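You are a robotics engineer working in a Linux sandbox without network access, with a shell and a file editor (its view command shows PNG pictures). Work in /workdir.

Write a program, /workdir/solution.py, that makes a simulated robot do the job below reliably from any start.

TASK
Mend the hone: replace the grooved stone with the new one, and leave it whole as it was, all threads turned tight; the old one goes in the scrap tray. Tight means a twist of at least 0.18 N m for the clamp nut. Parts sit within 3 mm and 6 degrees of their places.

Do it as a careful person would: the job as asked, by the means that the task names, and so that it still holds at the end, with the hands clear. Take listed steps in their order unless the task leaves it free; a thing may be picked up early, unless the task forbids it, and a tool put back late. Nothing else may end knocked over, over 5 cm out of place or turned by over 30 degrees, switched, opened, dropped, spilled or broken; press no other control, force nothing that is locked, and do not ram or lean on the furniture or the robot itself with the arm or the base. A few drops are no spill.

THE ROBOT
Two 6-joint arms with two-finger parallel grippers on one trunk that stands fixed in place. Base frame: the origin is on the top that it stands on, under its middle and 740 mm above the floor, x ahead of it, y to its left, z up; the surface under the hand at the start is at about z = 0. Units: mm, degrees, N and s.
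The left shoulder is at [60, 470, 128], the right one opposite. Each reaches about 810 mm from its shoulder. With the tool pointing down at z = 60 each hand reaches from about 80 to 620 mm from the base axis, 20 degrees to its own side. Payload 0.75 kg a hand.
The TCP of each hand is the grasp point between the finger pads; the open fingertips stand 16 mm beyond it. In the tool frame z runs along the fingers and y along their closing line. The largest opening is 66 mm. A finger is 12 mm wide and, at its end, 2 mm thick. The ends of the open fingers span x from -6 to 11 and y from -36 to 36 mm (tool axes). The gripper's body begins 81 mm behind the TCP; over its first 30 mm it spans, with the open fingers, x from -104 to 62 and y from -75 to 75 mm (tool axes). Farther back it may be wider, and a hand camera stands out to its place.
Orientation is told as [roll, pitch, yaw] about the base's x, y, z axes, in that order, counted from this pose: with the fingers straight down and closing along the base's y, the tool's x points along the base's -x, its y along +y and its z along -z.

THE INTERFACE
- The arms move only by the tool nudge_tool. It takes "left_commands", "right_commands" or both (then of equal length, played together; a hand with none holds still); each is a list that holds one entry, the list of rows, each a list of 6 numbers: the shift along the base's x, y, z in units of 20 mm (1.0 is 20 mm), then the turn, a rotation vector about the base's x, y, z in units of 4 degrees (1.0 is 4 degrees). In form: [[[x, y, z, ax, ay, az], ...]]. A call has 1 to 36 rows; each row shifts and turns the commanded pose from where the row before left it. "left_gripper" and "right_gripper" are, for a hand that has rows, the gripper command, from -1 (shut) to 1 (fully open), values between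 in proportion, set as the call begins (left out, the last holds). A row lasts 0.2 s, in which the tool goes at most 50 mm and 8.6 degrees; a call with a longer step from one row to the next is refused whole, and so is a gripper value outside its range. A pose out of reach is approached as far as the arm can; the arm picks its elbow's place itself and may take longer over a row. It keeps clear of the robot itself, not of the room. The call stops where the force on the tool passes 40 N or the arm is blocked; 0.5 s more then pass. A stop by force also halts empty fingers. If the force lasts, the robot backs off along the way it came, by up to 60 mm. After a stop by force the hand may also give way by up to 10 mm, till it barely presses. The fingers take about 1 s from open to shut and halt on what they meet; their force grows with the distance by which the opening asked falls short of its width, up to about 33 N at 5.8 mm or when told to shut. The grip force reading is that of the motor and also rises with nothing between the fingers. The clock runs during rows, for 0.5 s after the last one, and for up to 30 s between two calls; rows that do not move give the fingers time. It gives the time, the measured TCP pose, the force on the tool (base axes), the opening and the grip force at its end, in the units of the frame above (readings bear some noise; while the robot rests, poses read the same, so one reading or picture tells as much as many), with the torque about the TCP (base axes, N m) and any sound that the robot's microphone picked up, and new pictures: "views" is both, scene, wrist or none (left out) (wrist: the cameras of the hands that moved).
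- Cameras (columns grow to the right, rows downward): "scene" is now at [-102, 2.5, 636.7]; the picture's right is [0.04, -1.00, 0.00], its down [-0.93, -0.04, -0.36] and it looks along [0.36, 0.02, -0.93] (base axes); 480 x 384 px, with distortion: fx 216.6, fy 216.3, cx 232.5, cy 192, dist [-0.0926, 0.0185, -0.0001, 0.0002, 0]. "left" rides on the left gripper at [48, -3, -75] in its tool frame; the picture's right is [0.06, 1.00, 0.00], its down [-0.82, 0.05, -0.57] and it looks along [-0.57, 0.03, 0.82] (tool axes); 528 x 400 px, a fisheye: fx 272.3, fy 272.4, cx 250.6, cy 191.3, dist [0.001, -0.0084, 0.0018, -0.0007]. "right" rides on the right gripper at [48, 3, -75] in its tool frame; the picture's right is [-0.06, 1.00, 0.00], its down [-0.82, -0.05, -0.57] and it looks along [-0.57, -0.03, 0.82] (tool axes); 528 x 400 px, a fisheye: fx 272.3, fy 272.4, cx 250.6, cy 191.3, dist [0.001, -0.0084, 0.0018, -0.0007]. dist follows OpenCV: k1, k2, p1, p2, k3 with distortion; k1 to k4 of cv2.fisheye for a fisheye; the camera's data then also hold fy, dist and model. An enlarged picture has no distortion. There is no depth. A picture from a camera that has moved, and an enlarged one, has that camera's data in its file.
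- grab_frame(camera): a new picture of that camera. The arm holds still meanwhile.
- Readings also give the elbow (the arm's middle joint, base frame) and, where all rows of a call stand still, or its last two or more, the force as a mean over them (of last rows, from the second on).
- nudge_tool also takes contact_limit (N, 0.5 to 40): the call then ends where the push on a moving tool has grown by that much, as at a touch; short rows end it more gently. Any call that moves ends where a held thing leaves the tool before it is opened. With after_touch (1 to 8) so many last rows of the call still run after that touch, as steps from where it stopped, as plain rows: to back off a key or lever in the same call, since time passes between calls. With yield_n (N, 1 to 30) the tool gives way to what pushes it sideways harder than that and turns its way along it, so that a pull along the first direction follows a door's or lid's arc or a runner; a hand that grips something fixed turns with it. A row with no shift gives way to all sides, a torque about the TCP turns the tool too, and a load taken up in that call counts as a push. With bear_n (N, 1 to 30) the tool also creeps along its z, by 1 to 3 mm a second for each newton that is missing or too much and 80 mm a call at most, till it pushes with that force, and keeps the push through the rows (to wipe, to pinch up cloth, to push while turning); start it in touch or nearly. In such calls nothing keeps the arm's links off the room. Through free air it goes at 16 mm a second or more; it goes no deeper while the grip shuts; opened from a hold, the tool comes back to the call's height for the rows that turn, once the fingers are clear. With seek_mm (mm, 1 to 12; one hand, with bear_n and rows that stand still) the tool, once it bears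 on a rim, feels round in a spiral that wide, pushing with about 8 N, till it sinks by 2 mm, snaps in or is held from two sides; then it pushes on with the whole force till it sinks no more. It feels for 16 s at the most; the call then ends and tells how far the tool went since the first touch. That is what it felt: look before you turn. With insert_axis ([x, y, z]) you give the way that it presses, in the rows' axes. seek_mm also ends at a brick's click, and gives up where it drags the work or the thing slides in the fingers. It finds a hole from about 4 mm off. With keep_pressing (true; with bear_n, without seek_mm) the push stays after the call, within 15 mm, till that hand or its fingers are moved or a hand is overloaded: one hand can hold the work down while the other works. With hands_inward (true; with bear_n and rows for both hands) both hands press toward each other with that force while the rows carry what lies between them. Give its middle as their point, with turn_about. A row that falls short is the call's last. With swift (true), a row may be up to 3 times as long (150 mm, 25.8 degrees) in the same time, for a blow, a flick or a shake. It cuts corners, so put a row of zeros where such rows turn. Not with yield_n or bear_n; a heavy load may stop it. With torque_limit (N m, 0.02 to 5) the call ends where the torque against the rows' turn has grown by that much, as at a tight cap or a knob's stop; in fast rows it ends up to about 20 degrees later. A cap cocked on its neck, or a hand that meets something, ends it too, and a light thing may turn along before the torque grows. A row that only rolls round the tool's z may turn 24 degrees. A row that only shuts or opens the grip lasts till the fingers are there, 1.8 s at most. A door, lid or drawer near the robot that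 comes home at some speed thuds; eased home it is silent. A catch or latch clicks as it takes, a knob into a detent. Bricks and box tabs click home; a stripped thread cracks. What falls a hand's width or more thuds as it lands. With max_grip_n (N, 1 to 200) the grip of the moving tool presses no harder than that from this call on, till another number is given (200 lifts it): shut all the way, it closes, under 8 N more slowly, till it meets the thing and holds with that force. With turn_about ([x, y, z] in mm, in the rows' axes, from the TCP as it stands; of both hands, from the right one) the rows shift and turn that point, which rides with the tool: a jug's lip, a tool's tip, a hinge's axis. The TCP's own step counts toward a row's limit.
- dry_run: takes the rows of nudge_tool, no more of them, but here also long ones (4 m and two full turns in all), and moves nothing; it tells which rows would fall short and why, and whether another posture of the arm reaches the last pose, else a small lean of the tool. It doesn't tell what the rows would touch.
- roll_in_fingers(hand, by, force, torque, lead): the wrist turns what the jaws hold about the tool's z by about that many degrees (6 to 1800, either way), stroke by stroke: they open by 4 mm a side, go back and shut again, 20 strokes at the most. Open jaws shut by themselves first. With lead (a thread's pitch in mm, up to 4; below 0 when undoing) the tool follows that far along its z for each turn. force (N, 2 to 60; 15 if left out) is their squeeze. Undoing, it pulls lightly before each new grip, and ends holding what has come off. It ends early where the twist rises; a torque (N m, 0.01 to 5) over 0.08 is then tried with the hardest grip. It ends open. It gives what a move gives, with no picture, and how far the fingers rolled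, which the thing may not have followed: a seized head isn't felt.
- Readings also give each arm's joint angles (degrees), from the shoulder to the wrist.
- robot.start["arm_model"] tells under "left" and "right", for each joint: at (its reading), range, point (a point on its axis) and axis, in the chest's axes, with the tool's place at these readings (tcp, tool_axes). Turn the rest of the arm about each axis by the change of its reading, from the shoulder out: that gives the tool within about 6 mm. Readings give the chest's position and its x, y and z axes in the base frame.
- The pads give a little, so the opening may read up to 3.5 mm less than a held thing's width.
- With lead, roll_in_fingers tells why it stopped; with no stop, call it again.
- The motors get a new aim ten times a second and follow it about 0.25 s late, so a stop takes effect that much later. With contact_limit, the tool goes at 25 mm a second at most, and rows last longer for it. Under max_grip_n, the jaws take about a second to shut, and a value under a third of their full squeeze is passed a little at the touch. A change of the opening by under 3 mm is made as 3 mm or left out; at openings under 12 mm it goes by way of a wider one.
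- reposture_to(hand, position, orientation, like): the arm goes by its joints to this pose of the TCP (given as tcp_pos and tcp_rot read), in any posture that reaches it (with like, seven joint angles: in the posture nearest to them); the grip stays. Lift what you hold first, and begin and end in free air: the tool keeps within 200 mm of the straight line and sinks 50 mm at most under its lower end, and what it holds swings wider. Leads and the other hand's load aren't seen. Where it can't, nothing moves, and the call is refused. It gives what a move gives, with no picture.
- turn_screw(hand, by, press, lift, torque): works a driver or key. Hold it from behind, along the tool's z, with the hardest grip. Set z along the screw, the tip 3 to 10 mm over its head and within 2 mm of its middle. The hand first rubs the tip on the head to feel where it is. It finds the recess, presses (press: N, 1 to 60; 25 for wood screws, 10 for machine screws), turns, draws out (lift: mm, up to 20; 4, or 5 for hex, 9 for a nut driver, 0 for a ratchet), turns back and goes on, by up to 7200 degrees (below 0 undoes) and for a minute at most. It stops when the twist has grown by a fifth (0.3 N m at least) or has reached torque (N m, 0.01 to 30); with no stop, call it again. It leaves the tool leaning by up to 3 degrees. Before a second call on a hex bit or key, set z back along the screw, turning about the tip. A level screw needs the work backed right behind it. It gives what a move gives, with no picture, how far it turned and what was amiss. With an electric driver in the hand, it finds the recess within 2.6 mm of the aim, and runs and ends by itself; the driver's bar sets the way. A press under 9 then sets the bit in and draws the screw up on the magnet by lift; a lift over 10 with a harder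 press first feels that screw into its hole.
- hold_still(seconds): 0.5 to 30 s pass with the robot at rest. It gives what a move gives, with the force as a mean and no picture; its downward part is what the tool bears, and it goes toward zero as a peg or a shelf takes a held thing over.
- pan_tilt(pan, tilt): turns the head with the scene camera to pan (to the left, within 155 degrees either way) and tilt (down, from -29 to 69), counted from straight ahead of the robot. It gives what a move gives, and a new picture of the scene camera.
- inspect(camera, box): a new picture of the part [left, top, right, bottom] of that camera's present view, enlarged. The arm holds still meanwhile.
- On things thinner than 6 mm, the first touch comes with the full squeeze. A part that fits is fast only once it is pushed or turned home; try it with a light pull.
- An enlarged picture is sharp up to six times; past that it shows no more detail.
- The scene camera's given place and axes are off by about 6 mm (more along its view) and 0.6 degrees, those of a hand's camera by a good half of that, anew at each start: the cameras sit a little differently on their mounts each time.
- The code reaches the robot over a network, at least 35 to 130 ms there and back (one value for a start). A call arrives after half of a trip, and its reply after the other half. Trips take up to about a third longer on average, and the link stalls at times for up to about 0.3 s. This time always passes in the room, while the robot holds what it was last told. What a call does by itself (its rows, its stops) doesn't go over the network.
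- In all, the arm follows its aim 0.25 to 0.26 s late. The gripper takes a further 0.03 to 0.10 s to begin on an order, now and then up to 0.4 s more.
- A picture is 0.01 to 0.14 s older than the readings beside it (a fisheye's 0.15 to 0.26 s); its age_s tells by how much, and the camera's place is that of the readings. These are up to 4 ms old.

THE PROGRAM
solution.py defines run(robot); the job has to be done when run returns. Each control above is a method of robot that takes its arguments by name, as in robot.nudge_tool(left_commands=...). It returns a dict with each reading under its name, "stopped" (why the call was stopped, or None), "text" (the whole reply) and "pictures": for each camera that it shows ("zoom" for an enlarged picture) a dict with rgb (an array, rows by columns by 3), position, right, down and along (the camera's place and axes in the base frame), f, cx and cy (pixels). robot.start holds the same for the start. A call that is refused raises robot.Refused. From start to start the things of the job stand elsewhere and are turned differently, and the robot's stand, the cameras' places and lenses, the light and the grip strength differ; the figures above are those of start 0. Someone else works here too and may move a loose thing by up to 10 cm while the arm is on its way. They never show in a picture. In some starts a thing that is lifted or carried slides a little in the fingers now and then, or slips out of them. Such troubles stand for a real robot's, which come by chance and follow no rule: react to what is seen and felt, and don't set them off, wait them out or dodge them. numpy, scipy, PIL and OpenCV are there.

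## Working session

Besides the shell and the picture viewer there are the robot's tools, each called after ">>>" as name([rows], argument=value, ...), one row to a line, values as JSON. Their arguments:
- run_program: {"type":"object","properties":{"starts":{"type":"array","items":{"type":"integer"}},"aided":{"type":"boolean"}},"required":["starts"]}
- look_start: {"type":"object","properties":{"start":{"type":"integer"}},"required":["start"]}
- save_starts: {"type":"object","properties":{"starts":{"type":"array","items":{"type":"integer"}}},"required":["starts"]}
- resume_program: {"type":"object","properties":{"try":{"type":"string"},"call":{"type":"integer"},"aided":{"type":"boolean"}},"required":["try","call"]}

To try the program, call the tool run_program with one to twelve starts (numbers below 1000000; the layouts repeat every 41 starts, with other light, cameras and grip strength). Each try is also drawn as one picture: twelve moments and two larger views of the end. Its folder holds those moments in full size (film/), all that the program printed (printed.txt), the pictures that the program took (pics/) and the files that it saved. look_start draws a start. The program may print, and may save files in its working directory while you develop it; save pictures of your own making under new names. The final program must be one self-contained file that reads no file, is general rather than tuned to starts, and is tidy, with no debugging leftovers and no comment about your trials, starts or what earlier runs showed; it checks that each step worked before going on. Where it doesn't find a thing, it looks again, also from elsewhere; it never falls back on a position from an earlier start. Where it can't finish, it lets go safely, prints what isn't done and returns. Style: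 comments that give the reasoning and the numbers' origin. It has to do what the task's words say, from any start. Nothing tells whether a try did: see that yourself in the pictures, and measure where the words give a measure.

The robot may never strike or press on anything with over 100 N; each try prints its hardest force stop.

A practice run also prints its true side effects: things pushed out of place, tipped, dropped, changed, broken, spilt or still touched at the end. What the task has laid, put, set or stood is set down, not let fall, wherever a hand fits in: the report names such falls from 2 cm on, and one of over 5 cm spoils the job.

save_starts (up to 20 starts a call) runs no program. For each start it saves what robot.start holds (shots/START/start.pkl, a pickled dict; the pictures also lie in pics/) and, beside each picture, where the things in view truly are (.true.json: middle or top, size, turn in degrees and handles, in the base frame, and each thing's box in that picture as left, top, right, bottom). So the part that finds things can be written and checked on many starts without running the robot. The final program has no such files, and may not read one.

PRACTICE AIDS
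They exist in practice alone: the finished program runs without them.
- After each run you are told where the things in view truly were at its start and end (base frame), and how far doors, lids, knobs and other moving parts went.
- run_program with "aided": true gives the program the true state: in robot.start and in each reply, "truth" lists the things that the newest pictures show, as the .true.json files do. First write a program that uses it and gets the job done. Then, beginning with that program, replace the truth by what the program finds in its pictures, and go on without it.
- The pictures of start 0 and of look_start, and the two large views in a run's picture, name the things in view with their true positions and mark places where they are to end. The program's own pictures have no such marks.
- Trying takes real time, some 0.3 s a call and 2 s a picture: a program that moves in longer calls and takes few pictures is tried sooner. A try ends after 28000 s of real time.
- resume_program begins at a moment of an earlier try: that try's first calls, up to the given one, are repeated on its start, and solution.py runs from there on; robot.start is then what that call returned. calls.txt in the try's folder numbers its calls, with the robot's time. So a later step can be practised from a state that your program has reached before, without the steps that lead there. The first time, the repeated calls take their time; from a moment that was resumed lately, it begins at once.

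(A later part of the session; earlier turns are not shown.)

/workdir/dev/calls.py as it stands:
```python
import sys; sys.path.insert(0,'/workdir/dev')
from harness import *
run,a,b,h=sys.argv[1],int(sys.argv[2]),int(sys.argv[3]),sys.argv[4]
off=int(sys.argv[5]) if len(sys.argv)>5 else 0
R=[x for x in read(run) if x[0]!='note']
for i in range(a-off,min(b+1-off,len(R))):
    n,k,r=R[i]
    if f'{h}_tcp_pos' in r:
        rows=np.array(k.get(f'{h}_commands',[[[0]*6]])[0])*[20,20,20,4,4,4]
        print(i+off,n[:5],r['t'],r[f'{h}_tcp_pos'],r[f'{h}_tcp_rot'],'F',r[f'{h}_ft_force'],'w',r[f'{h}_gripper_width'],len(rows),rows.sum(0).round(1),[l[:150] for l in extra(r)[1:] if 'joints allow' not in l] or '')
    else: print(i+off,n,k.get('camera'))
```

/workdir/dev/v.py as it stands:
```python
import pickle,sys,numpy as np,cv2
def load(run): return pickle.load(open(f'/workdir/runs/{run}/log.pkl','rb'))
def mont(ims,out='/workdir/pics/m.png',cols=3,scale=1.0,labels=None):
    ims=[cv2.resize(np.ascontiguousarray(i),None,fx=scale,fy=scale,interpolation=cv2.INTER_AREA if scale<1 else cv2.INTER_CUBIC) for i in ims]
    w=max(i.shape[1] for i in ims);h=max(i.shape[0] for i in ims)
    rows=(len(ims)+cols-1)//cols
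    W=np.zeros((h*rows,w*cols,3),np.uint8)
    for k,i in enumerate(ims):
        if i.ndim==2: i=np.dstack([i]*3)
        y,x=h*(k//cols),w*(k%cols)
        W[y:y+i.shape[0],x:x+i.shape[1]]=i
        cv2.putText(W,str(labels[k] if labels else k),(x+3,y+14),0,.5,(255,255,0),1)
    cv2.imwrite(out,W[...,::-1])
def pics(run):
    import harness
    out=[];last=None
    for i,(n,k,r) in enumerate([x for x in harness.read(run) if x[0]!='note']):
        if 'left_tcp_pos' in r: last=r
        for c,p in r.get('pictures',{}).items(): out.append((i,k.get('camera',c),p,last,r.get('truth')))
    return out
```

>>> run_program(starts=[0,3,8,10], aided=true)

```text
start 0: the program ran to its end; ended at 762 s after 512 calls; force stops 4, the hardest at 45 N; side effects: none; picture: runs/038_start0/film.png
truly, at the start (base frame, mm): new stone middle [109.0, 317.0, 13.0], turned 39.0 degrees; stone clamp middle [95.0, -51.0, 45.0], turned -90.0 degrees; clamp nut middle [95.0, -59.0, 59.0], turned -90.0 degrees; grooved stone middle [95.0, 25.0, 25.0], turned -90.0 degrees; tray top [12.0, -238.0, 4.0], turned -98.0 degrees; honing leaflet middle [316.0, -89.0, 133.0], turned -90.0 degrees; scrap tray middle [12.0, -238.0, 13.0], turned -98.0 degrees
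truly, at the end (base frame, mm): new stone middle [96.0, 26.0, 25.0], turned 90.0 degrees; stone clamp middle [95.0, -50.0, 45.0], turned -90.0 degrees; clamp nut middle [95.0, -59.0, 59.0], turned 30.0 degrees; grooved stone middle [15.0, -233.0, 17.0], turned -99.0 degrees; tray top [8.0, -235.0, 4.0], turned -99.0 degrees; middling rawhide disc middle [155.0, -700.0, 7.0], turned -90.0 degrees; honing leaflet middle [316.0, -89.0, 133.0], turned -90.0 degrees; scrap tray middle [8.0, -235.0, 13.0], turned -99.0 degrees; wide brass plate middle [65.0, -700.0, 4.0], turned -90.0 degrees
  [208] stopped: stopped in row 4 (left hand): the force on the tool passed its limit at 43 N (the readings are from after the stop); the commanded pose is now the measured one
lay the new stone in: the left arm was stopped (stopped in row 4 (left hand): the force on the tool passed its limit at 43 N (the readings are from after the stop); the commanded pose is now the measured one) 209
  [223] stopped: stopped in row 3 (left hand): the force on the tool passed its limit at 45 N (the readings are from after the stop); the commanded pose is now the measured one
lay the new stone in: the left arm was stopped (stopped in row 3 (left hand): the force on the tool passed its limit at 45 N (the readings are from after the stop); the commanded pose is now the measured one) 224
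  [238] stopped: stopped in row 4 (left hand): the force on the tool passed its limit at 40 N (the readings are from after the stop); the commanded pose is now the measured one
lay the new stone in: the left arm was stopped (stopped in row 4 (left hand): the force on the tool passed its limit at 40 N (the readings are from after the stop); the commanded pose is now the measured one) 239
  [298] stopped: stopped in row 6 (right hand): the force on the tool passed its limit at 41 N (the readings are from after the stop); the commanded pose is now the measured one
put the clamp on: the right arm was stopped (stopped in row 6 (right hand): the force on the tool passed its limit at 41 N (the readings are from after the stop); the commanded pose is now the measured one) 299
put the clamp on: the fingers do not get down beside the clamp 311

start 3: the program ran to its end; ended at 539 s after 327 calls; force stops 0; side effects: none; picture: runs/038_start3/film.png
truly, at the start (base frame, mm): new stone middle [274.0, 232.0, 13.0], turned -76.0 degrees; stone clamp middle [145.0, -1.0, 45.0], turned -90.0 degrees; clamp nut middle [145.0, -9.0, 59.0], turned -90.0 degrees; grooved stone middle [145.0, 75.0, 25.0], turned -90.0 degrees; tray top [111.0, -247.0, 4.0], turned -80.0 degrees; honing leaflet middle [462.0, 52.0, 133.0], turned -87.0 degrees; scrap tray middle [111.0, -247.0, 13.0], turned -80.0 degrees
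truly, at the end (base frame, mm): new stone middle [146.0, 76.0, 25.0], turned -90.0 degrees; stone clamp middle [145.0, 0.0, 45.0], turned -90.0 degrees; clamp nut middle [145.0, -9.0, 59.0], turned 139.0 degrees; grooved stone middle [110.0, -240.0, 17.0], turned -81.0 degrees; tray top [111.0, -247.0, 4.0], turned -80.0 degrees; middling rawhide disc middle [205.0, -650.0, 7.0], turned -90.0 degrees; scrap tray middle [111.0, -247.0, 13.0], turned -80.0 degrees; wide brass plate middle [115.0, -650.0, 4.0], turned -90.0 degrees; steel spacer middle [25.0, -650.0, 4.0], turned -90.0 degrees; smallest rawhide disc middle [115.0, -740.0, 7.0], turned -90.0 degrees

start 8: the program ran to its end; ended at 708 s after 454 calls; force stops 0; side effects: none; picture: runs/038_start8/film.png
truly, at the start (base frame, mm): new stone middle [10.0, 279.0, 13.0], turned 66.0 degrees; stone clamp middle [95.0, -51.0, 45.0], turned -90.0 degrees; clamp nut middle [95.0, -59.0, 59.0], turned -90.0 degrees; grooved stone middle [95.0, 25.0, 25.0], turned -90.0 degrees; tray top [171.0, -273.0, 4.0], turned -72.0 degrees; honing leaflet middle [341.0, 73.0, 133.0], turned -97.0 degrees; scrap tray middle [171.0, -273.0, 13.0], turned -72.0 degrees
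truly, at the end (base frame, mm): new stone middle [96.0, 25.0, 25.0], turned 90.0 degrees; stone clamp middle [95.0, -52.0, 45.0], turned -90.0 degrees; clamp nut middle [95.0, -59.0, 59.0], turned 52.0 degrees; grooved stone middle [187.0, -279.0, 17.0], turned -76.0 degrees; tray top [171.0, -273.0, 4.0], turned -72.0 degrees; scrap tray middle [171.0, -273.0, 13.0], turned -72.0 degrees; middling rawhide disc middle [155.0, -700.0, 7.0], turned -90.0 degrees; honing leaflet middle [341.0, 73.0, 133.0], turned -97.0 degrees; wide brass plate middle [65.0, -700.0, 4.0], turned -90.0 degrees

start 10: the program ran to its end; ended at 680 s after 436 calls; force stops 0; side effects: none; picture: runs/038_start10/film.png
truly, at the start (base frame, mm): new stone middle [112.0, 291.0, 13.0], turned 114.0 degrees; stone clamp middle [95.0, -1.0, 45.0], turned -90.0 degrees; clamp nut middle [95.0, -9.0, 59.0], turned -90.0 degrees; grooved stone middle [95.0, 75.0, 25.0], turned -90.0 degrees; tray top [6.0, -175.0, 4.0], turned -64.0 degrees; middling rawhide disc middle [155.0, -650.0, 7.0], turned -90.0 degrees; honing leaflet middle [381.0, 36.0, 133.0], turned -84.0 degrees; wide brass plate middle [65.0, -650.0, 4.0], turned -90.0 degrees
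truly, at the end (base frame, mm): new stone middle [95.0, 75.0, 25.0], turned 90.0 degrees; stone clamp middle [95.0, 0.0, 45.0], turned -90.0 degrees; clamp nut middle [95.0, -9.0, 59.0], turned 28.0 degrees; grooved stone middle [8.0, -171.0, 17.0], turned -65.0 degrees; tray top [6.0, -175.0, 4.0], turned -64.0 degrees; middling rawhide disc middle [155.0, -650.0, 7.0], turned -90.0 degrees; wide brass plate middle [65.0, -650.0, 4.0], turned -90.0 degrees; scrap tray middle [6.0, -175.0, 13.0], turned -64.0 degrees; smallest rawhide disc middle [65.0, -740.0, 7.0], turned -90.0 degrees
```

```bash
cd /workdir; sed -i "s/\[l for l in extra(r)\[1:\]\] or ''/[l[:150] for l in extra(r)[1:] if 'joints allow' not in l] or ''/" dev/calls.py; python3 dev/calls.py 038_start0 197 212 left | cut -c1-260; echo; python3 dev/calls.py 038_start0 292 312 right | cut -c1-260; awk '($1>=197 && $1<=262)||($1>=290 && $1<=325)' runs/038_start0/log.txt | grep -v ' fit '
```

```text
197 grab_frame scene
198 nudge 311.3 [123.6, 285.4, 111.7] [0.4, 0.0, -143.9] F [0.7, -3.3, -0.3] w 65.9 36 [-126.4 -144.  -148.7    0.5   -1.5 -144.2] 
199 nudge 312.1 [123.5, 285.6, 111.6] [0.3, 0.0, -143.9] F [0.0, 0.5, -0.2] w 65.9 1 [ 0.7 -2.  -0.1  0.  -0.1  0. ] 
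200 grab_frame left
201 dry_run None
202 dry_run None
203 dry_run None
204 dry_run None
205 nudge 315.1 [112.8, 302.7, 66.7] [-17.9, 6.6, -145.3] F [-1.0, 0.4, -0.2] w 65.9 10 [-12.   16.9 -44.9  18.5   5.2  -0.3] 
206 nudge 317.1 [110.0, 309.2, 48.7] [-18.0, 6.7, -145.3] F [0.5, 0.6, -0.6] w 54.0 7 [ -2.5   6.4 -18.6  -0.    0.    0. ] 
207 nudge 319.3 [108.0, 316.6, 24.7] [-17.4, 6.6, -145.1] F [-2.7, 4.5, 24.2] w 52.6 8 [ -2.6   9.3 -28.8  -0.1   0.   -0. ] 
208 nudge 320.5 [107.7, 316.9, 24.9] [-17.4, 6.5, -145.0] F [-0.7, 1.9, 8.5] w 53.3 4 [-0.5  1.3 -2.4  0.2  0.2 -0.1] ['stops so far: 1, the hardest at 43 N', 'stopped in row 4 (left hand): the force on the tool passed its limit at 43 N (the readings are from 
209 repos 321.3 [107.8, 316.9, 25.0] [-17.4, 6.5, -145.0] F [-0.7, 1.2, 9.2] w 53.3 1 [0 0 0 0 0 0] ['stops so far: 1, the hardest at 43 N']
210 repos 322.1 [107.7, 316.9, 25.0] [-17.4, 6.5, -145.0] F [-1.7, 0.6, 9.8] w 53.3 1 [0 0 0 0 0 0] ['stops so far: 1, the hardest at 43 N']
211 nudge 323.4 [107.6, 316.8, 25.1] [-17.4, 6.4, -145.1] F [0.1, 0.5, -0.6] w 50.8 4 [ 1.1 -4.1  2.2 -0.8 -0.2  0. ] ['stops so far: 1, the hardest at 43 N']
212 nudge 324.4 [105.5, 318.7, 26.3] [-18.0, 6.7, -144.9] F [-4.9, 7.1, 13.0] w 60.8 1 [0. 0. 0. 0. 0. 0.] ['stops so far: 1, the hardest at 43 N']

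292 nudge 458.0 [142.3, -242.0, 44.0] [0.2, 0.1, 89.6] F [0.3, 0.3, -0.6] w 65.5 7 [ -0.6   0.4 -20.2  -0.    0.1  -0.2] ['stops so far: 3, the hardest at 45 N']
293 grab_frame right
294 nudge 460.3 [143.2, -245.9, 110.7] [0.3, -1.0, 89.8] F [-0.9, -1.0, 0.7] w 65.5 8 [ 0.4 -5.4 66.2  0.6  0.1  0.1] ['stops so far: 3, the hardest at 45 N']
295 grab_frame right
296 dry_run None
297 nudge 463.2 [91.3, -278.2, 53.8] [0.4, -0.5, 99.6] F [-0.7, 0.9, -0.1] w 65.5 10 [-52.3 -30.  -56.3  -0.2   0.1   9.8] ['stops so far: 3, the hardest at 45 N']
298 nudge 465.1 [91.4, -276.0, 41.8] [0.5, -0.8, 100.9] F [-1.2, -1.3, 4.4] w 65.5 7 [ -0.2   1.4 -19.2   0.2   0.    0. ] ['stops so far: 4, the hardest at 45 N', 'stopped in row 6 (right hand): the force on the tool passed its limit at 41 N (the readings are
299 repos 465.9 [91.3, -276.4, 41.8] [0.6, -0.7, 100.8] F [0.9, -1.0, 4.3] w 65.5 1 [0 0 0 0 0 0] ['stops so far: 4, the hardest at 45 N']
300 repos 466.7 [91.2, -276.4, 41.8] [0.6, -0.7, 100.8] F [0.6, 0.9, 6.6] w 65.5 1 [0 0 0 0 0 0] ['stops so far: 4, the hardest at 45 N']
301 nudge 468.1 [91.1, -276.3, 41.9] [0.7, -0.8, 100.9] F [0.1, 1.0, -1.5] w 65.5 4 [ 0.6  4.1  3.5  0.9 -0.2  0. ] ['stops so far: 4, the hardest at 45 N']
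302 nudge 468.8 [91.1, -276.2, 41.9] [0.7, -0.8, 100.9] F [-0.1, 0.4, -1.3] w 65.5 1 [0. 0. 0. 0. 0. 0.] ['stops so far: 4, the hardest at 45 N']
303 nudge 471.4 [91.8, -275.8, 101.0] [0.6, -1.1, 100.9] F [0.1, -1.3, -1.3] w 65.5 10 [ 0.3 -1.3 58.6  0.1  0.1  0.1] ['stops so far: 4, the hardest at 45 N']
304 nudge 473.4 [92.5, -276.9, 111.3] [0.2, -0.8, 99.8] F [-0.6, 0.3, 0.3] w 65.5 7 [ 0.8 -1.8  9.1 -0.4 -0.3 -1.3] ['stops so far: 4, the hardest at 45 N']
305 grab_frame right
306 dry_run None
307 nudge 475.8 [92.5, -277.9, 62.7] [0.5, -0.1, 99.7] F [-0.4, -1.0, -1.2] w 65.5 8 [  0.7   0.9 -47.1  -0.4  -0.1  -0. ] ['stops so far: 4, the hardest at 45 N']
308 nudge 477.8 [93.6, -276.5, 42.9] [0.2, 0.0, 99.6] F [0.1, 1.9, -0.5] w 65.5 7 [  0.3   0.8 -19.5   0.1  -0.1  -0. ] ['stops so far: 4, the hardest at 45 N']
309 grab_frame right
310 nudge 479.8 [96.9, -275.5, 23.6] [-0.2, -0.8, 100.0] F [4.7, -4.8, 15.6] w 50.8 7 [  0.1  -0.4 -24.3   0.    0.   -0.1] ['stops so far: 4, the hardest at 45 N']
311 nudge 481.2 [97.1, -275.5, 22.8] [-0.3, -0.8, 99.5] F [7.5, -7.3, 21.8] w 50.8 4 [-1.9 -1.1 -2.3 -0.4  0.2 -0.2] ['stops so far: 4, the hardest at 45 N']
312 repos 482.0 [97.5, -275.5, 22.8] [-0.3, -0.8, 99.4] F [1.0, 0.4, 5.6] w 51.1 1 [0 0 0 0 0 0] ['stops so far: 4, the hardest at 45 N']
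197     search solid table 0.92 [  21. -238.] 84
197     search brown not brown 0.97 [  24. -232.] 84
197     in tray 0.97 [[-54.  -3.  15.]
197 == state 197 t 303.1 3 scrap the grooved stone
200     search orange table 0.90 [107. 318.] 36
200     found new stone [-377.1   -4.3    4.6    1.1    0.4  128.7]
204     draw clear 18
215     search orange table 0.91 [109. 317.] 36
215     found new stone [-376.7   -4.3    3.7    0.5    0.8  129. ]
219     draw clear 18
230     search orange table 0.89 [108. 319.] 36
230     found new stone [-377.3   -3.7    5.1    0.6    0.6  128.9]
234     draw clear 18
245     search orange table 0.90 [106. 318.] 36
245     found new stone [-377.4   -2.6    7.1    1.     0.5  128.8]
249     draw clear 18
260     search orange table 0.98 [127. 274.] 36
260     found new stone [-330.6   14.2    9.2    0.1    0.2  129.8]
295     search red table 0.73 [  95. -285.] -90
295     found clamp [222.  -13.2   0.1   0.    0.2   7.7]
305     search red table 0.77 [  94. -279.] -80
305     found clamp [222.8 -11.2   8.6   0.2  -0.3   7.7]
317     search red table 0.85 [  94. -281.] -86
317     found clamp [222.8 -11.    8.6   0.1  -0.3   7.8]
325     hold clamp [-0.  -0.1 -0.8 -0.   0.  -0.1]
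```

```bash
cd /workdir; awk '($1>=200 && $1<=201)||($1>=258 && $1<=266)||($1>=288 && $1<=322)' runs/038_start0/log.txt; cd dev; python3 - <<'E'
from v import *
ims=[];lab=[]
for i,c,p,last,tr in pics('038_start0'):
    if i in (200,290,293,295,305,309):
        ims+=[p['rgb']];lab+=[f'{i}'];print(i,[(t['name'],t['centre'],t['yaw']) for t in tr if t['name'] in('stone clamp','scrap tray')])
mont(ims,cols=3,scale=0.9,labels=lab)
E
```

```text
200     search orange table 0.90 [107. 318.] 36
200     fit 0.93 [ 4.3  1.  -7.   0.6 -0.7 -0.1]
200     found new stone [-377.1   -4.3    4.6    1.1    0.4  128.7]
260     search orange table 0.98 [127. 274.] 36
260     fit 1.00 [-1.6  0.2 -2.5  0.1 -0.   1. ]
260     found new stone [-330.6   14.2    9.2    0.1    0.2  129.8]
264     fit 1.00 [-0.5 -0.   0.7 -0.   0.   0. ]
289     search red table 0.93 [ 143. -243.] -90
289     fit 1.00 [ 1.8 -0.1 -0.   0.1 -0.6 -0. ]
289     found clamp [189.7  39.3   8.9   0.2  -0.5  -2.1]
293     fit 0.00 [ 0. -0.  0.  0.  0.  0.]
293     fit 0.00 [ 0.  0. -0. -0.  0.  0.]
295     search red table 0.73 [  95. -285.] -90
295     fit 0.95 [-5.8 -3.7 -8.7 -0.1  0.1  9.8]
295     found clamp [222.  -13.2   0.1   0.    0.2   7.7]
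305     search red table 0.77 [  94. -279.] -80
305     fit 1.00 [ 1.  -0.7 -0.1  0.1 -0.3  0. ]
305     found clamp [222.8 -11.2   8.6   0.2  -0.3   7.7]
309     fit 1.00 [ 0.6  0.4  0.5  0.1 -0.1 -0.1]
317     search red table 0.85 [  94. -281.] -86
317     fit 1.00 [-0.6 -0.3 -0.1  0.  -0.3  6.2]
317     found clamp [222.8 -11.    8.6   0.1  -0.3   7.8]
321     fit 1.00 [ 0.7 -0.1  0.5  0.2 -0.2 -0.3]
200 [('stone clamp', [144.0, -247.0, 7.0], -92.0), ('scrap tray', [12.0, -237.0, 13.0], -98.0)]
293 [('stone clamp', [95.0, -282.0, 7.0], -82.0), ('scrap tray', [12.0, -237.0, 13.0], -98.0)]
295 [('stone clamp', [95.0, -282.0, 7.0], -82.0), ('scrap tray', [12.0, -237.0, 13.0], -98.0)]
305 [('stone clamp', [95.0, -282.0, 7.0], -82.0), ('scrap tray', [12.0, -237.0, 13.0], -98.0)]
309 [('stone clamp', [95.0, -282.0, 7.0], -82.0), ('scrap tray', [12.0, -237.0, 13.0], -98.0)]
```

View /workdir/pics/m.png

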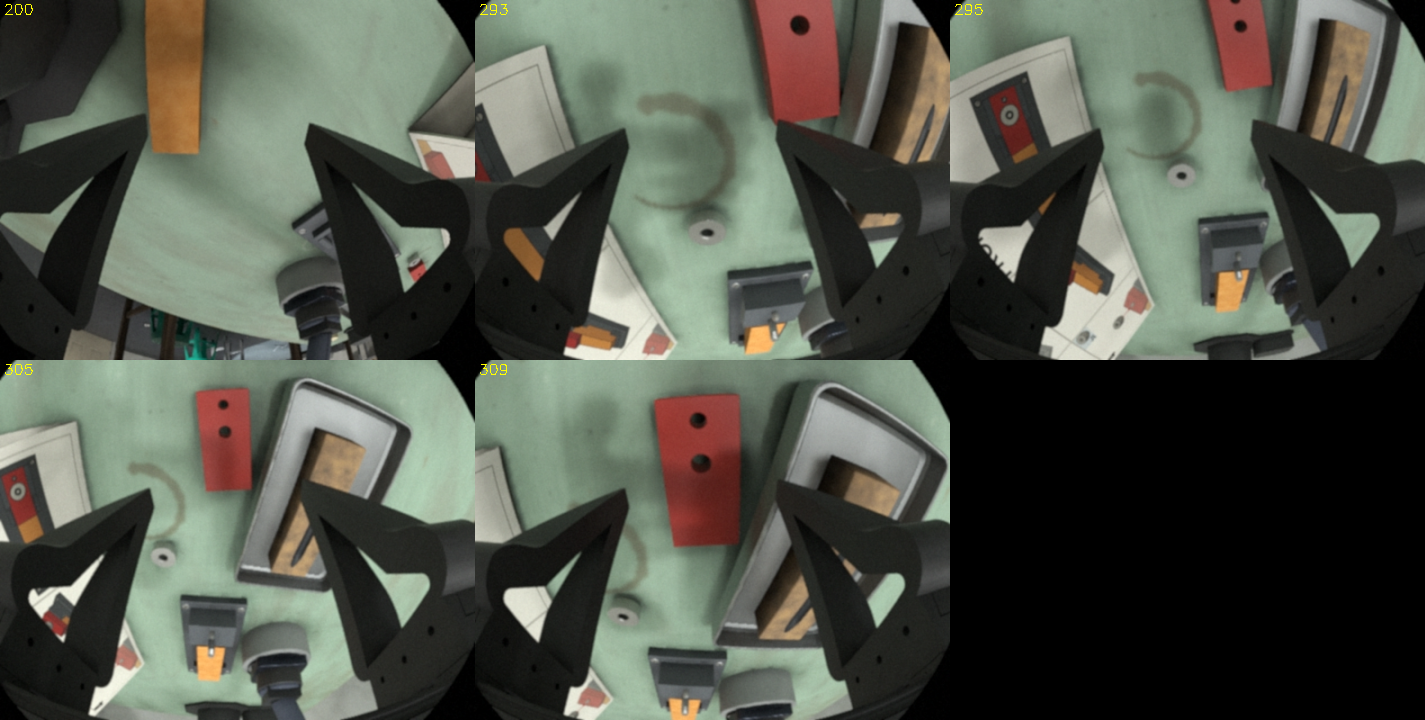

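```bash
cd /workdir; for r in 038_start0 038_start3 038_start8 038_start10; do echo $r $(grep 'put at' runs/$r/log.txt | awk '{print $4}'); grep -B1 -A1 found runs/$r/log.txt | grep -E 'fit|found' | awk '/found/{printf " %s\n", $0; next}{printf "%s", $0}' | cut -c1-170 | tail -4; grep -E 'rise|stroke' runs/$r/log.txt | awk '{printf "%s ", ($2=="rise"? $3">"$4 : "["$3" "$4"]")}'; echo; grep -E 'off|seen|tray' runs/$r/log.txt | grep -v == | cut -c1-90; grep tighten runs/$r/log.txt | tail -3|head -2; done
```

```text
038_start0 -0.7 -1.1 0.5
309     fit 1.00 [ 0.6  0.4  0.5  0.1 -0.1 -0.1]317     fit 1.00 [-0.6 -0.3 -0.1  0.  -0.3  6.2] 317     found clamp [222.8 -11.    8.6   0.1  -0.3   7.8]
321     fit 1.00 [ 0.7 -0.1  0.5  0.2 -0.2 -0.3]351     fit 1.00 [-0.4  0.4 -1.5  0.   0.  -0. ] 351     found nut [110.   48.9   7.    0.1   0.1 -16.7]
353     fit 1.00 [-0.1 -0.3 -1.   0.   0.  -0. ] 353     found nut [109.8  48.7   7.5   0.1   0.1 -16.7]
357     fit 0.90 [ 0.9  0.1  1.2 -0.   0.   0. ]
0.7>0.7 1.3>1.4 2.1>2.1 2.7>2.9 3.6>3.4 4.1>4.3 5.0>4.9 5.6>5.2 5.9>6.2 6.9>6.9 7.5>7.5 8.0>7.5 11.5>11.5 8.0>7.8 7.2>6.9 [195 False] 6.3>6.4 [194 False] 5.7>5.6 [195 False] 4.9>5.1 [194 False] 4.4>4.4 [194 False] 3.7>3.7 [194 False] 3.0>3.0 [194 False] 2.3>2.4 [195 False] 1.7>1.5 [194 False] 0.8>1.1 [194 False] 0.5>0.4 [159 True] 
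197     in tray 0.97 [[-54.  -3.  15.]
282     off new stone [ 1.05 -0.04  0.47  0.12 -0.27  0.26]
286     seen new stone [ 1.02 -0.05  1.5   0.06 -0.19  0.26]
345     off clamp [-0.58  0.11  1.09  0.1  -0.07  0.01]
349     seen clamp [-1.01  0.12  0.92  0.23 -1.24 -0.03]
390     off nut [ 0.04 -0.28  8.03 -0.11  0.05 -0.03]
504     tighten 14 [0.35, 0.3, 0.26, 0.23] 24.5
508     tighten 11 [0.4, 0.35, 0.34, 0.28] 24.5
038_start3 -0.2 0.0 -0.2
155     fit 1.00 [ 2.5 -2.  -0.8  0.  -0.1  0.4]179     fit 1.00 [ 1.7 -0.9 -0.2  0.2 -0.2  0.2] 179     found clamp [172.2 101.6   8.4   0.3   0.2   2.1]
183     fit 1.00 [ 1.  -0.   0.8  0.   0.1 -0.2]215     fit 1.00 [-0.1  1.1 -1.5  0.  -0.  -0. ] 215     found nut [ 93.2  70.5   6.8   0.    0.2 -12.3]
217     fit 1.00 [ 0.1 -0.  -1.2  0.  -0.  -0. ] 217     found nut [ 93.4  70.6   7.1   0.    0.2 -12.3]
221     fit 0.98 [ 0.9  1.   2.  -0.   0.   0. ]
1.1>1.4 2.5>2.5 3.6>3.4 4.5>4.7 5.8>5.7 6.8>6.6 7.7>7.7 13.3>13.3 8.2>7.9 6.8>6.8 [315 False] 5.7>5.8 [314 False] 4.7>4.7 [315 False] 3.6>3.6 [315 False] 2.5>2.4 [315 False] 1.3>1.5 [314 False] 0.7>0.5 [227 True] 
148     in tray 0.93 [[-66.  -3.  15.]
172     off new stone [ 0.8  -1.99  0.33  0.13  0.31  0.13]
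176     seen new stone [ 1.07 -0.58  0.09  0.    0.46  0.04]
209     off clamp [-0.74  0.14  1.02  0.15  0.07  0.23]
213     seen clamp [-0.79  0.13  0.71  0.17 -0.16  0.21]
243     off nut [-0.17 -0.02  8.21  0.04  0.3  -0.14]
319     tighten 34 [0.36, 0.27, 0.27, 0.24] 24.3
323     tighten 32 [0.36, 0.29, 0.29, 0.27] 24.3
038_start8 0.1 -0.7 -1.9
203     fit 1.00 [ 2.5  4.7  0.4  0.1 -0.1 -0.6]231     fit 1.00 [ 0.5 -1.1 -2.3  0.2 -0.5 -0. ] 231     found clamp [247.5 235.5   1.1  -0.6   0.   -3.8]
235     fit 1.00 [ 0.1  1.1  0.6  0.   0.3 -0.1]273     fit 1.00 [-1.   0.7  0.1  0.  -0.  -0. ] 273     found nut [103.2 -35.1   5.3   0.1  -0.   -3.5]
275     fit 1.00 [ 0.3  0.  -0.3  0.  -0.  -0. ] 275     found nut [103.4 -35.1   4.9   0.1  -0.   -3.5]
279     fit 0.92 [ 0.5 -0.7  2.9  0.  -0.   0. ]
0.6>0.5 1.1>1.2 1.9>1.9 2.5>2.6 3.2>3.1 3.8>3.7 4.4>4.2 4.8>4.9 5.6>5.7 6.3>6.2 6.9>7.0 7.6>7.7 8.0>8.1 14.0>14.0 8.1>7.8 7.2>7.0 [179 False] 6.4>6.4 [180 False] 5.8>5.9 [180 False] 5.3>5.2 [180 False] 4.6>4.7 [179 False] 4.1>4.0 [179 False] 3.4>3.5 [180 False] 2.8>2.8 [180 False] 2.2>2.2 [180 False] 1.6>1.5 [179 False] 0.9>0.9 [179 False] 0.4>0.4 [132 True] 
197     in tray 0.98 [[-51.  15.  15.]
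224     off new stone [ 0.86  1.42  1.38  0.12 -0.28  0.04]
228     seen new stone [-0.69 -0.12  1.33  0.08 -0.59  0.26]
267     off clamp [ 0.53  0.3   1.07 -0.03  0.19 -0.02]
271     seen clamp [ 0.32  0.34  0.6   0.14 -0.2  -0.02]
309     off nut [-0.07 -0.03  8.13 -0.12  0.19 -0.09]
445     tighten 2 [0.31, 0.3, 0.23, 0.23] 24.6
449     tighten -1 [0.33, 0.33, 0.28, 0.26] 24.6
038_start10 0.0 0.3 -0.7
194     fit 1.00 [ 1.2 -7.1 -0.8 -0.3 -0.7  0.9]221     fit 1.00 [ 1.1 -0.2 -0.8  0.1 -0.3  0.2] 221     found clamp [178.4  61.    7.4   0.2   0.    0.5]
225     fit 1.00 [ 1.4  1.9  0.4 -0.1  0.1 -0.2]256     fit 0.94 [-0.2  0.1 -0.4 -0.  -0.  -0. ] 256     found nut [104.2  26.5   7.3   0.    0.1   1.1]
258     fit 1.00 [ 0.3 -0.4  0.5  0.  -0.   0. ] 258     found nut [104.5  26.4   8.1   0.    0.1   1.1]
262     fit 0.90 [ 1.3  2.   2.3 -0.  -0.   0. ]
0.7>0.7 1.4>1.5 2.1>1.8 2.5>2.6 3.3>3.4 4.0>3.9 4.6>4.6 5.3>5.4 6.1>5.8 6.4>6.6 7.3>7.3 8.0>7.7 12.0>12.0 7.9>7.4 6.7>6.9 [195 False] 6.3>6.1 [194 False] 5.5>5.4 [194 False] 4.7>4.9 [195 False] 4.2>3.9 [194 False] 3.3>3.5 [194 False] 2.9>2.9 [194 False] 2.3>2.2 [194 False] 1.5>1.8 [195 False] 1.1>0.9 [195 False] 0.4>0.5 [155 True] 
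188     in tray 0.87 [[-66.   3.  15.]
214     off new stone [ 0.43 -1.17  2.12  0.28 -0.69  0.45]
218     seen new stone [-0.03  0.98  2.27  0.07 -0.59  0.21]
250     off clamp [-0.61  0.25  1.05 -0.42  0.1   0.13]
254     seen clamp [-0.88  0.16  0.75 -0.01 -0.22  0.11]
285     off nut [-0.12 -0.2   7.9   0.06  0.33  0.13]
428     tighten 11 [0.35, 0.34, 0.27, 0.24] 24.3
432     tighten 8 [0.42, 0.34, 0.35, 0.31] 24.5
```

```bash
cd /workdir && wc -l src/*.py dev/drive.py && cat build.sh && cat src/00_head.py src/10_geo.py src/20_model.py
```

```text
    4 src/00_head.py
   70 src/10_geo.py
   84 src/20_model.py
  219 src/30_view.py
  110 src/35_search.py
  255 src/40_hand.py
  655 src/50_job.py
   43 dev/drive.py
 1440 total
cd /workdir; cat src/*.py > dev/sol.py
import cv2
import numpy as np
from scipy.spatial.transform import Rotation

# ---------------------------------------------------------------- geometry
# A pose is a 4 x 4 matrix; lengths are in mm, angles in degrees.

inv = np.linalg.inv
norm = np.linalg.norm


def turn(vector):
    return Rotation.from_rotvec(vector, degrees=True).as_matrix()


def turn_vector(matrix):
    return Rotation.from_matrix(matrix).as_rotvec(degrees=True)


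def pose(place=(0, 0, 0), axes=None):
    result = np.eye(4)
    result[:3, 3] = place
    if axes is not None:
        result[:3, :3] = axes
    return result


def flat(x, y, z=0.0, yaw=0.0):
    """A level pose."""
    return pose((x, y, z), turn((0, 0, yaw)))


def pose_of(six):
    return pose(six[:3], turn(six[3:]))


def six_of(frame):
    return np.r_[frame[:3, 3], turn_vector(frame[:3, :3])]


def gap(target, now):
    """Shift and turn, in base axes, that lead from one pose to another."""
    return np.r_[target[:3, 3] - now[:3, 3], turn_vector(target[:3, :3] @ now[:3, :3].T)]


def stepped(frame, step):
    return pose(frame[:3, 3] + step[:3], turn(step[3:]) @ frame[:3, :3])


def above(tool, height):
    """The pose so far back along a downward tool's own axis."""
    return tool @ pose((0, 0, -height))


def carry(frame, points):
    return np.asarray(points, float) @ frame[:3, :3].T + frame[:3, 3]


def yaw_of(frame):
    return np.degrees(np.arctan2(frame[1, 0], frame[0, 0]))


def tilt_of(frame):
    return np.degrees(np.arccos(np.clip(frame[2, 2], -1, 1)))


def wrap(angle, period=360.0):
    return (angle + period / 2) % period - period / 2


def ramp(value, zero, one):
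    return np.clip((value - zero) / (one - zero), 0, 1)


# ---------------------------------------------------------------- the things
# Sizes are measured from camera pictures. Boxes are (lowest corner, highest corner).
# The hone's frame lies on the table under the stud, x from the stone toward the dowel.
# A loose part's frame lies in its middle, x along its length.

PLATE = ((-179, -40, 0), (41, 40, 12))
BLOCK = ((-19, -25, 12), (31, 25, 38))          # carries the stud and the dowel
SCREWS = [(x, y, 12) for x in (-169.7, 31.5) for y in (-33.3, 33.3)]
SCREW_RADIUS = 3.7
STONE = ((-65, -18, -13), (65, 18, 13))
CLAMP = ((-39, -18, -7), (39, 18, 7))           # its holes lie on the +x side
NUT = ((-11, -11, -7), (11, 11, 7))             # stands for the round nut in sight tests
NUT_RADIUS, BORE_RADIUS = 12.58, 5.23           # the two rims of its flat top
DOWEL_HOLE = 28.5                               # along the clamp
TRAY = ((-95, -55, -12.5), (95, 55, 12.5))
TRAY_FLOOR = 4.0
TRUNK_RADIUS = 58.0                             # the robot's own foot, at the base's origin
LEAFLET_LEAN = 0.5                              # it leans back by so much per mm of height
STONE_SEAT, CLAMP_SEAT, NUT_SEAT = flat(-84, 0, 25), flat(-8, 0, 45), flat(0, 0, 59)

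# A finger's outline as its hand camera sees it (tool frame, y from the pad): the two
# corners of the tip, a point down the pad's edge and a point along the finger's back.
FINGER = np.array([[9.14, 0.22, 15.88], [-0.85, -0.1, 15.07],
                   [-19.44, 5.15, -35.26], [23.25, 33.29, -55.75]])
# The gripper's lowest parts over the fingers form a cross: bracket, camera and finger rail.
GRIPPER_BODY = np.array([[-104, 0, -81], [-70, 0, -81], [-35, 0, -81], [66, 0, -65],
                         [0, 75, -81], [0, 40, -81], [0, -40, -81], [0, -75, -81]])
DOWN = np.diag([1.0, -1.0, -1.0])               # tool axes: fingers down, camera toward +x


def inside(point, box, margin=0.0):
    """Whether points lie over a box's plan, grown by a margin."""
    plan = np.array(box, float)[:, :2]
    return ((point[..., :2] > plan[0] - margin) & (point[..., :2] < plan[1] + margin)).all(-1)


def box_outline(box, eye, spacing=4.0):
    """Points, directions and outward normals along a box's silhouette, seen from eye."""
    low, high = np.array(box, float)
    points, along, outward = [], [], []
    for a in range(3):
        b, c = (a + 1) % 3, (a + 2) % 3
        for sb, sc in ((-1, -1), (-1, 1), (1, -1), (1, 1)):
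            at_b, at_c = (high if sb > 0 else low)[b], (high if sc > 0 else low)[c]
            if (sb * (eye[b] - at_b) > 0) == (sc * (eye[c] - at_c) > 0):
                continue
            count = max(2, int((high[a] - low[a]) / spacing))
            edge = np.zeros((count, 3))
            edge[:, a], edge[:, b], edge[:, c] = np.linspace(low[a] + 2, high[a] - 2, count), at_b, at_c
            points.append(edge)
            along.append(np.tile(np.eye(3)[a], (count, 1)))
            outward.append(np.tile(sb * np.eye(3)[b] + sc * np.eye(3)[c], (count, 1)))
    return np.vstack(points), np.vstack(along), np.vstack(outward)


def circle(middle, radius, count=12):
    angle = np.arange(count) * 2 * np.pi / count + 0.1
    outward = np.c_[np.cos(angle), np.sin(angle), 0 * angle]
    return np.array(middle) + radius * outward, outward[:, [1, 0, 2]] * [-1, 1, 0], outward


def finger_outline(opening):
    tip, heel, pad, back = FINGER
    points, along, outward = [], [], []
    for mirror in (np.array([1, 1, 1]), np.array([1, -1, 1])):
        for a, b, out, share in ((tip, heel, (0, -1, 0), np.linspace(0.25, 0.75, 5)),
                                 (heel, pad, (-0.3, -1, 0), np.linspace(0.06, 0.75, 14)),
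                                 (tip, back, (1, 0.3, 0.5), np.linspace(0.08, 0.75, 12))):
            points.append((a + share[:, None] * (b - a) + [0, opening / 2, 0]) * mirror)
            along.append(np.tile((b - a) / norm(b - a) * mirror, (len(share), 1)))
            outward.append(np.tile(out * mirror, (len(share), 1)))
    return np.vstack(points), np.vstack(along), np.vstack(outward)


def screened(eye, points, frame, box, margin=2.0):
    """Which of the points a box, standing at frame, hides from eye."""
    local = inv(frame)
    eye, ray = carry(local, eye), carry(local, points) - carry(local, eye)
    ray[np.abs(ray) < 1e-9] = 1e-9
    a, b = (np.array(box[0]) - margin - eye) / ray, (np.array(box[1]) + margin - eye) / ray
    enter, leave = np.minimum(a, b).max(1), np.maximum(a, b).min(1)
    return (enter < leave) & (enter < 1) & (leave > 0)
```

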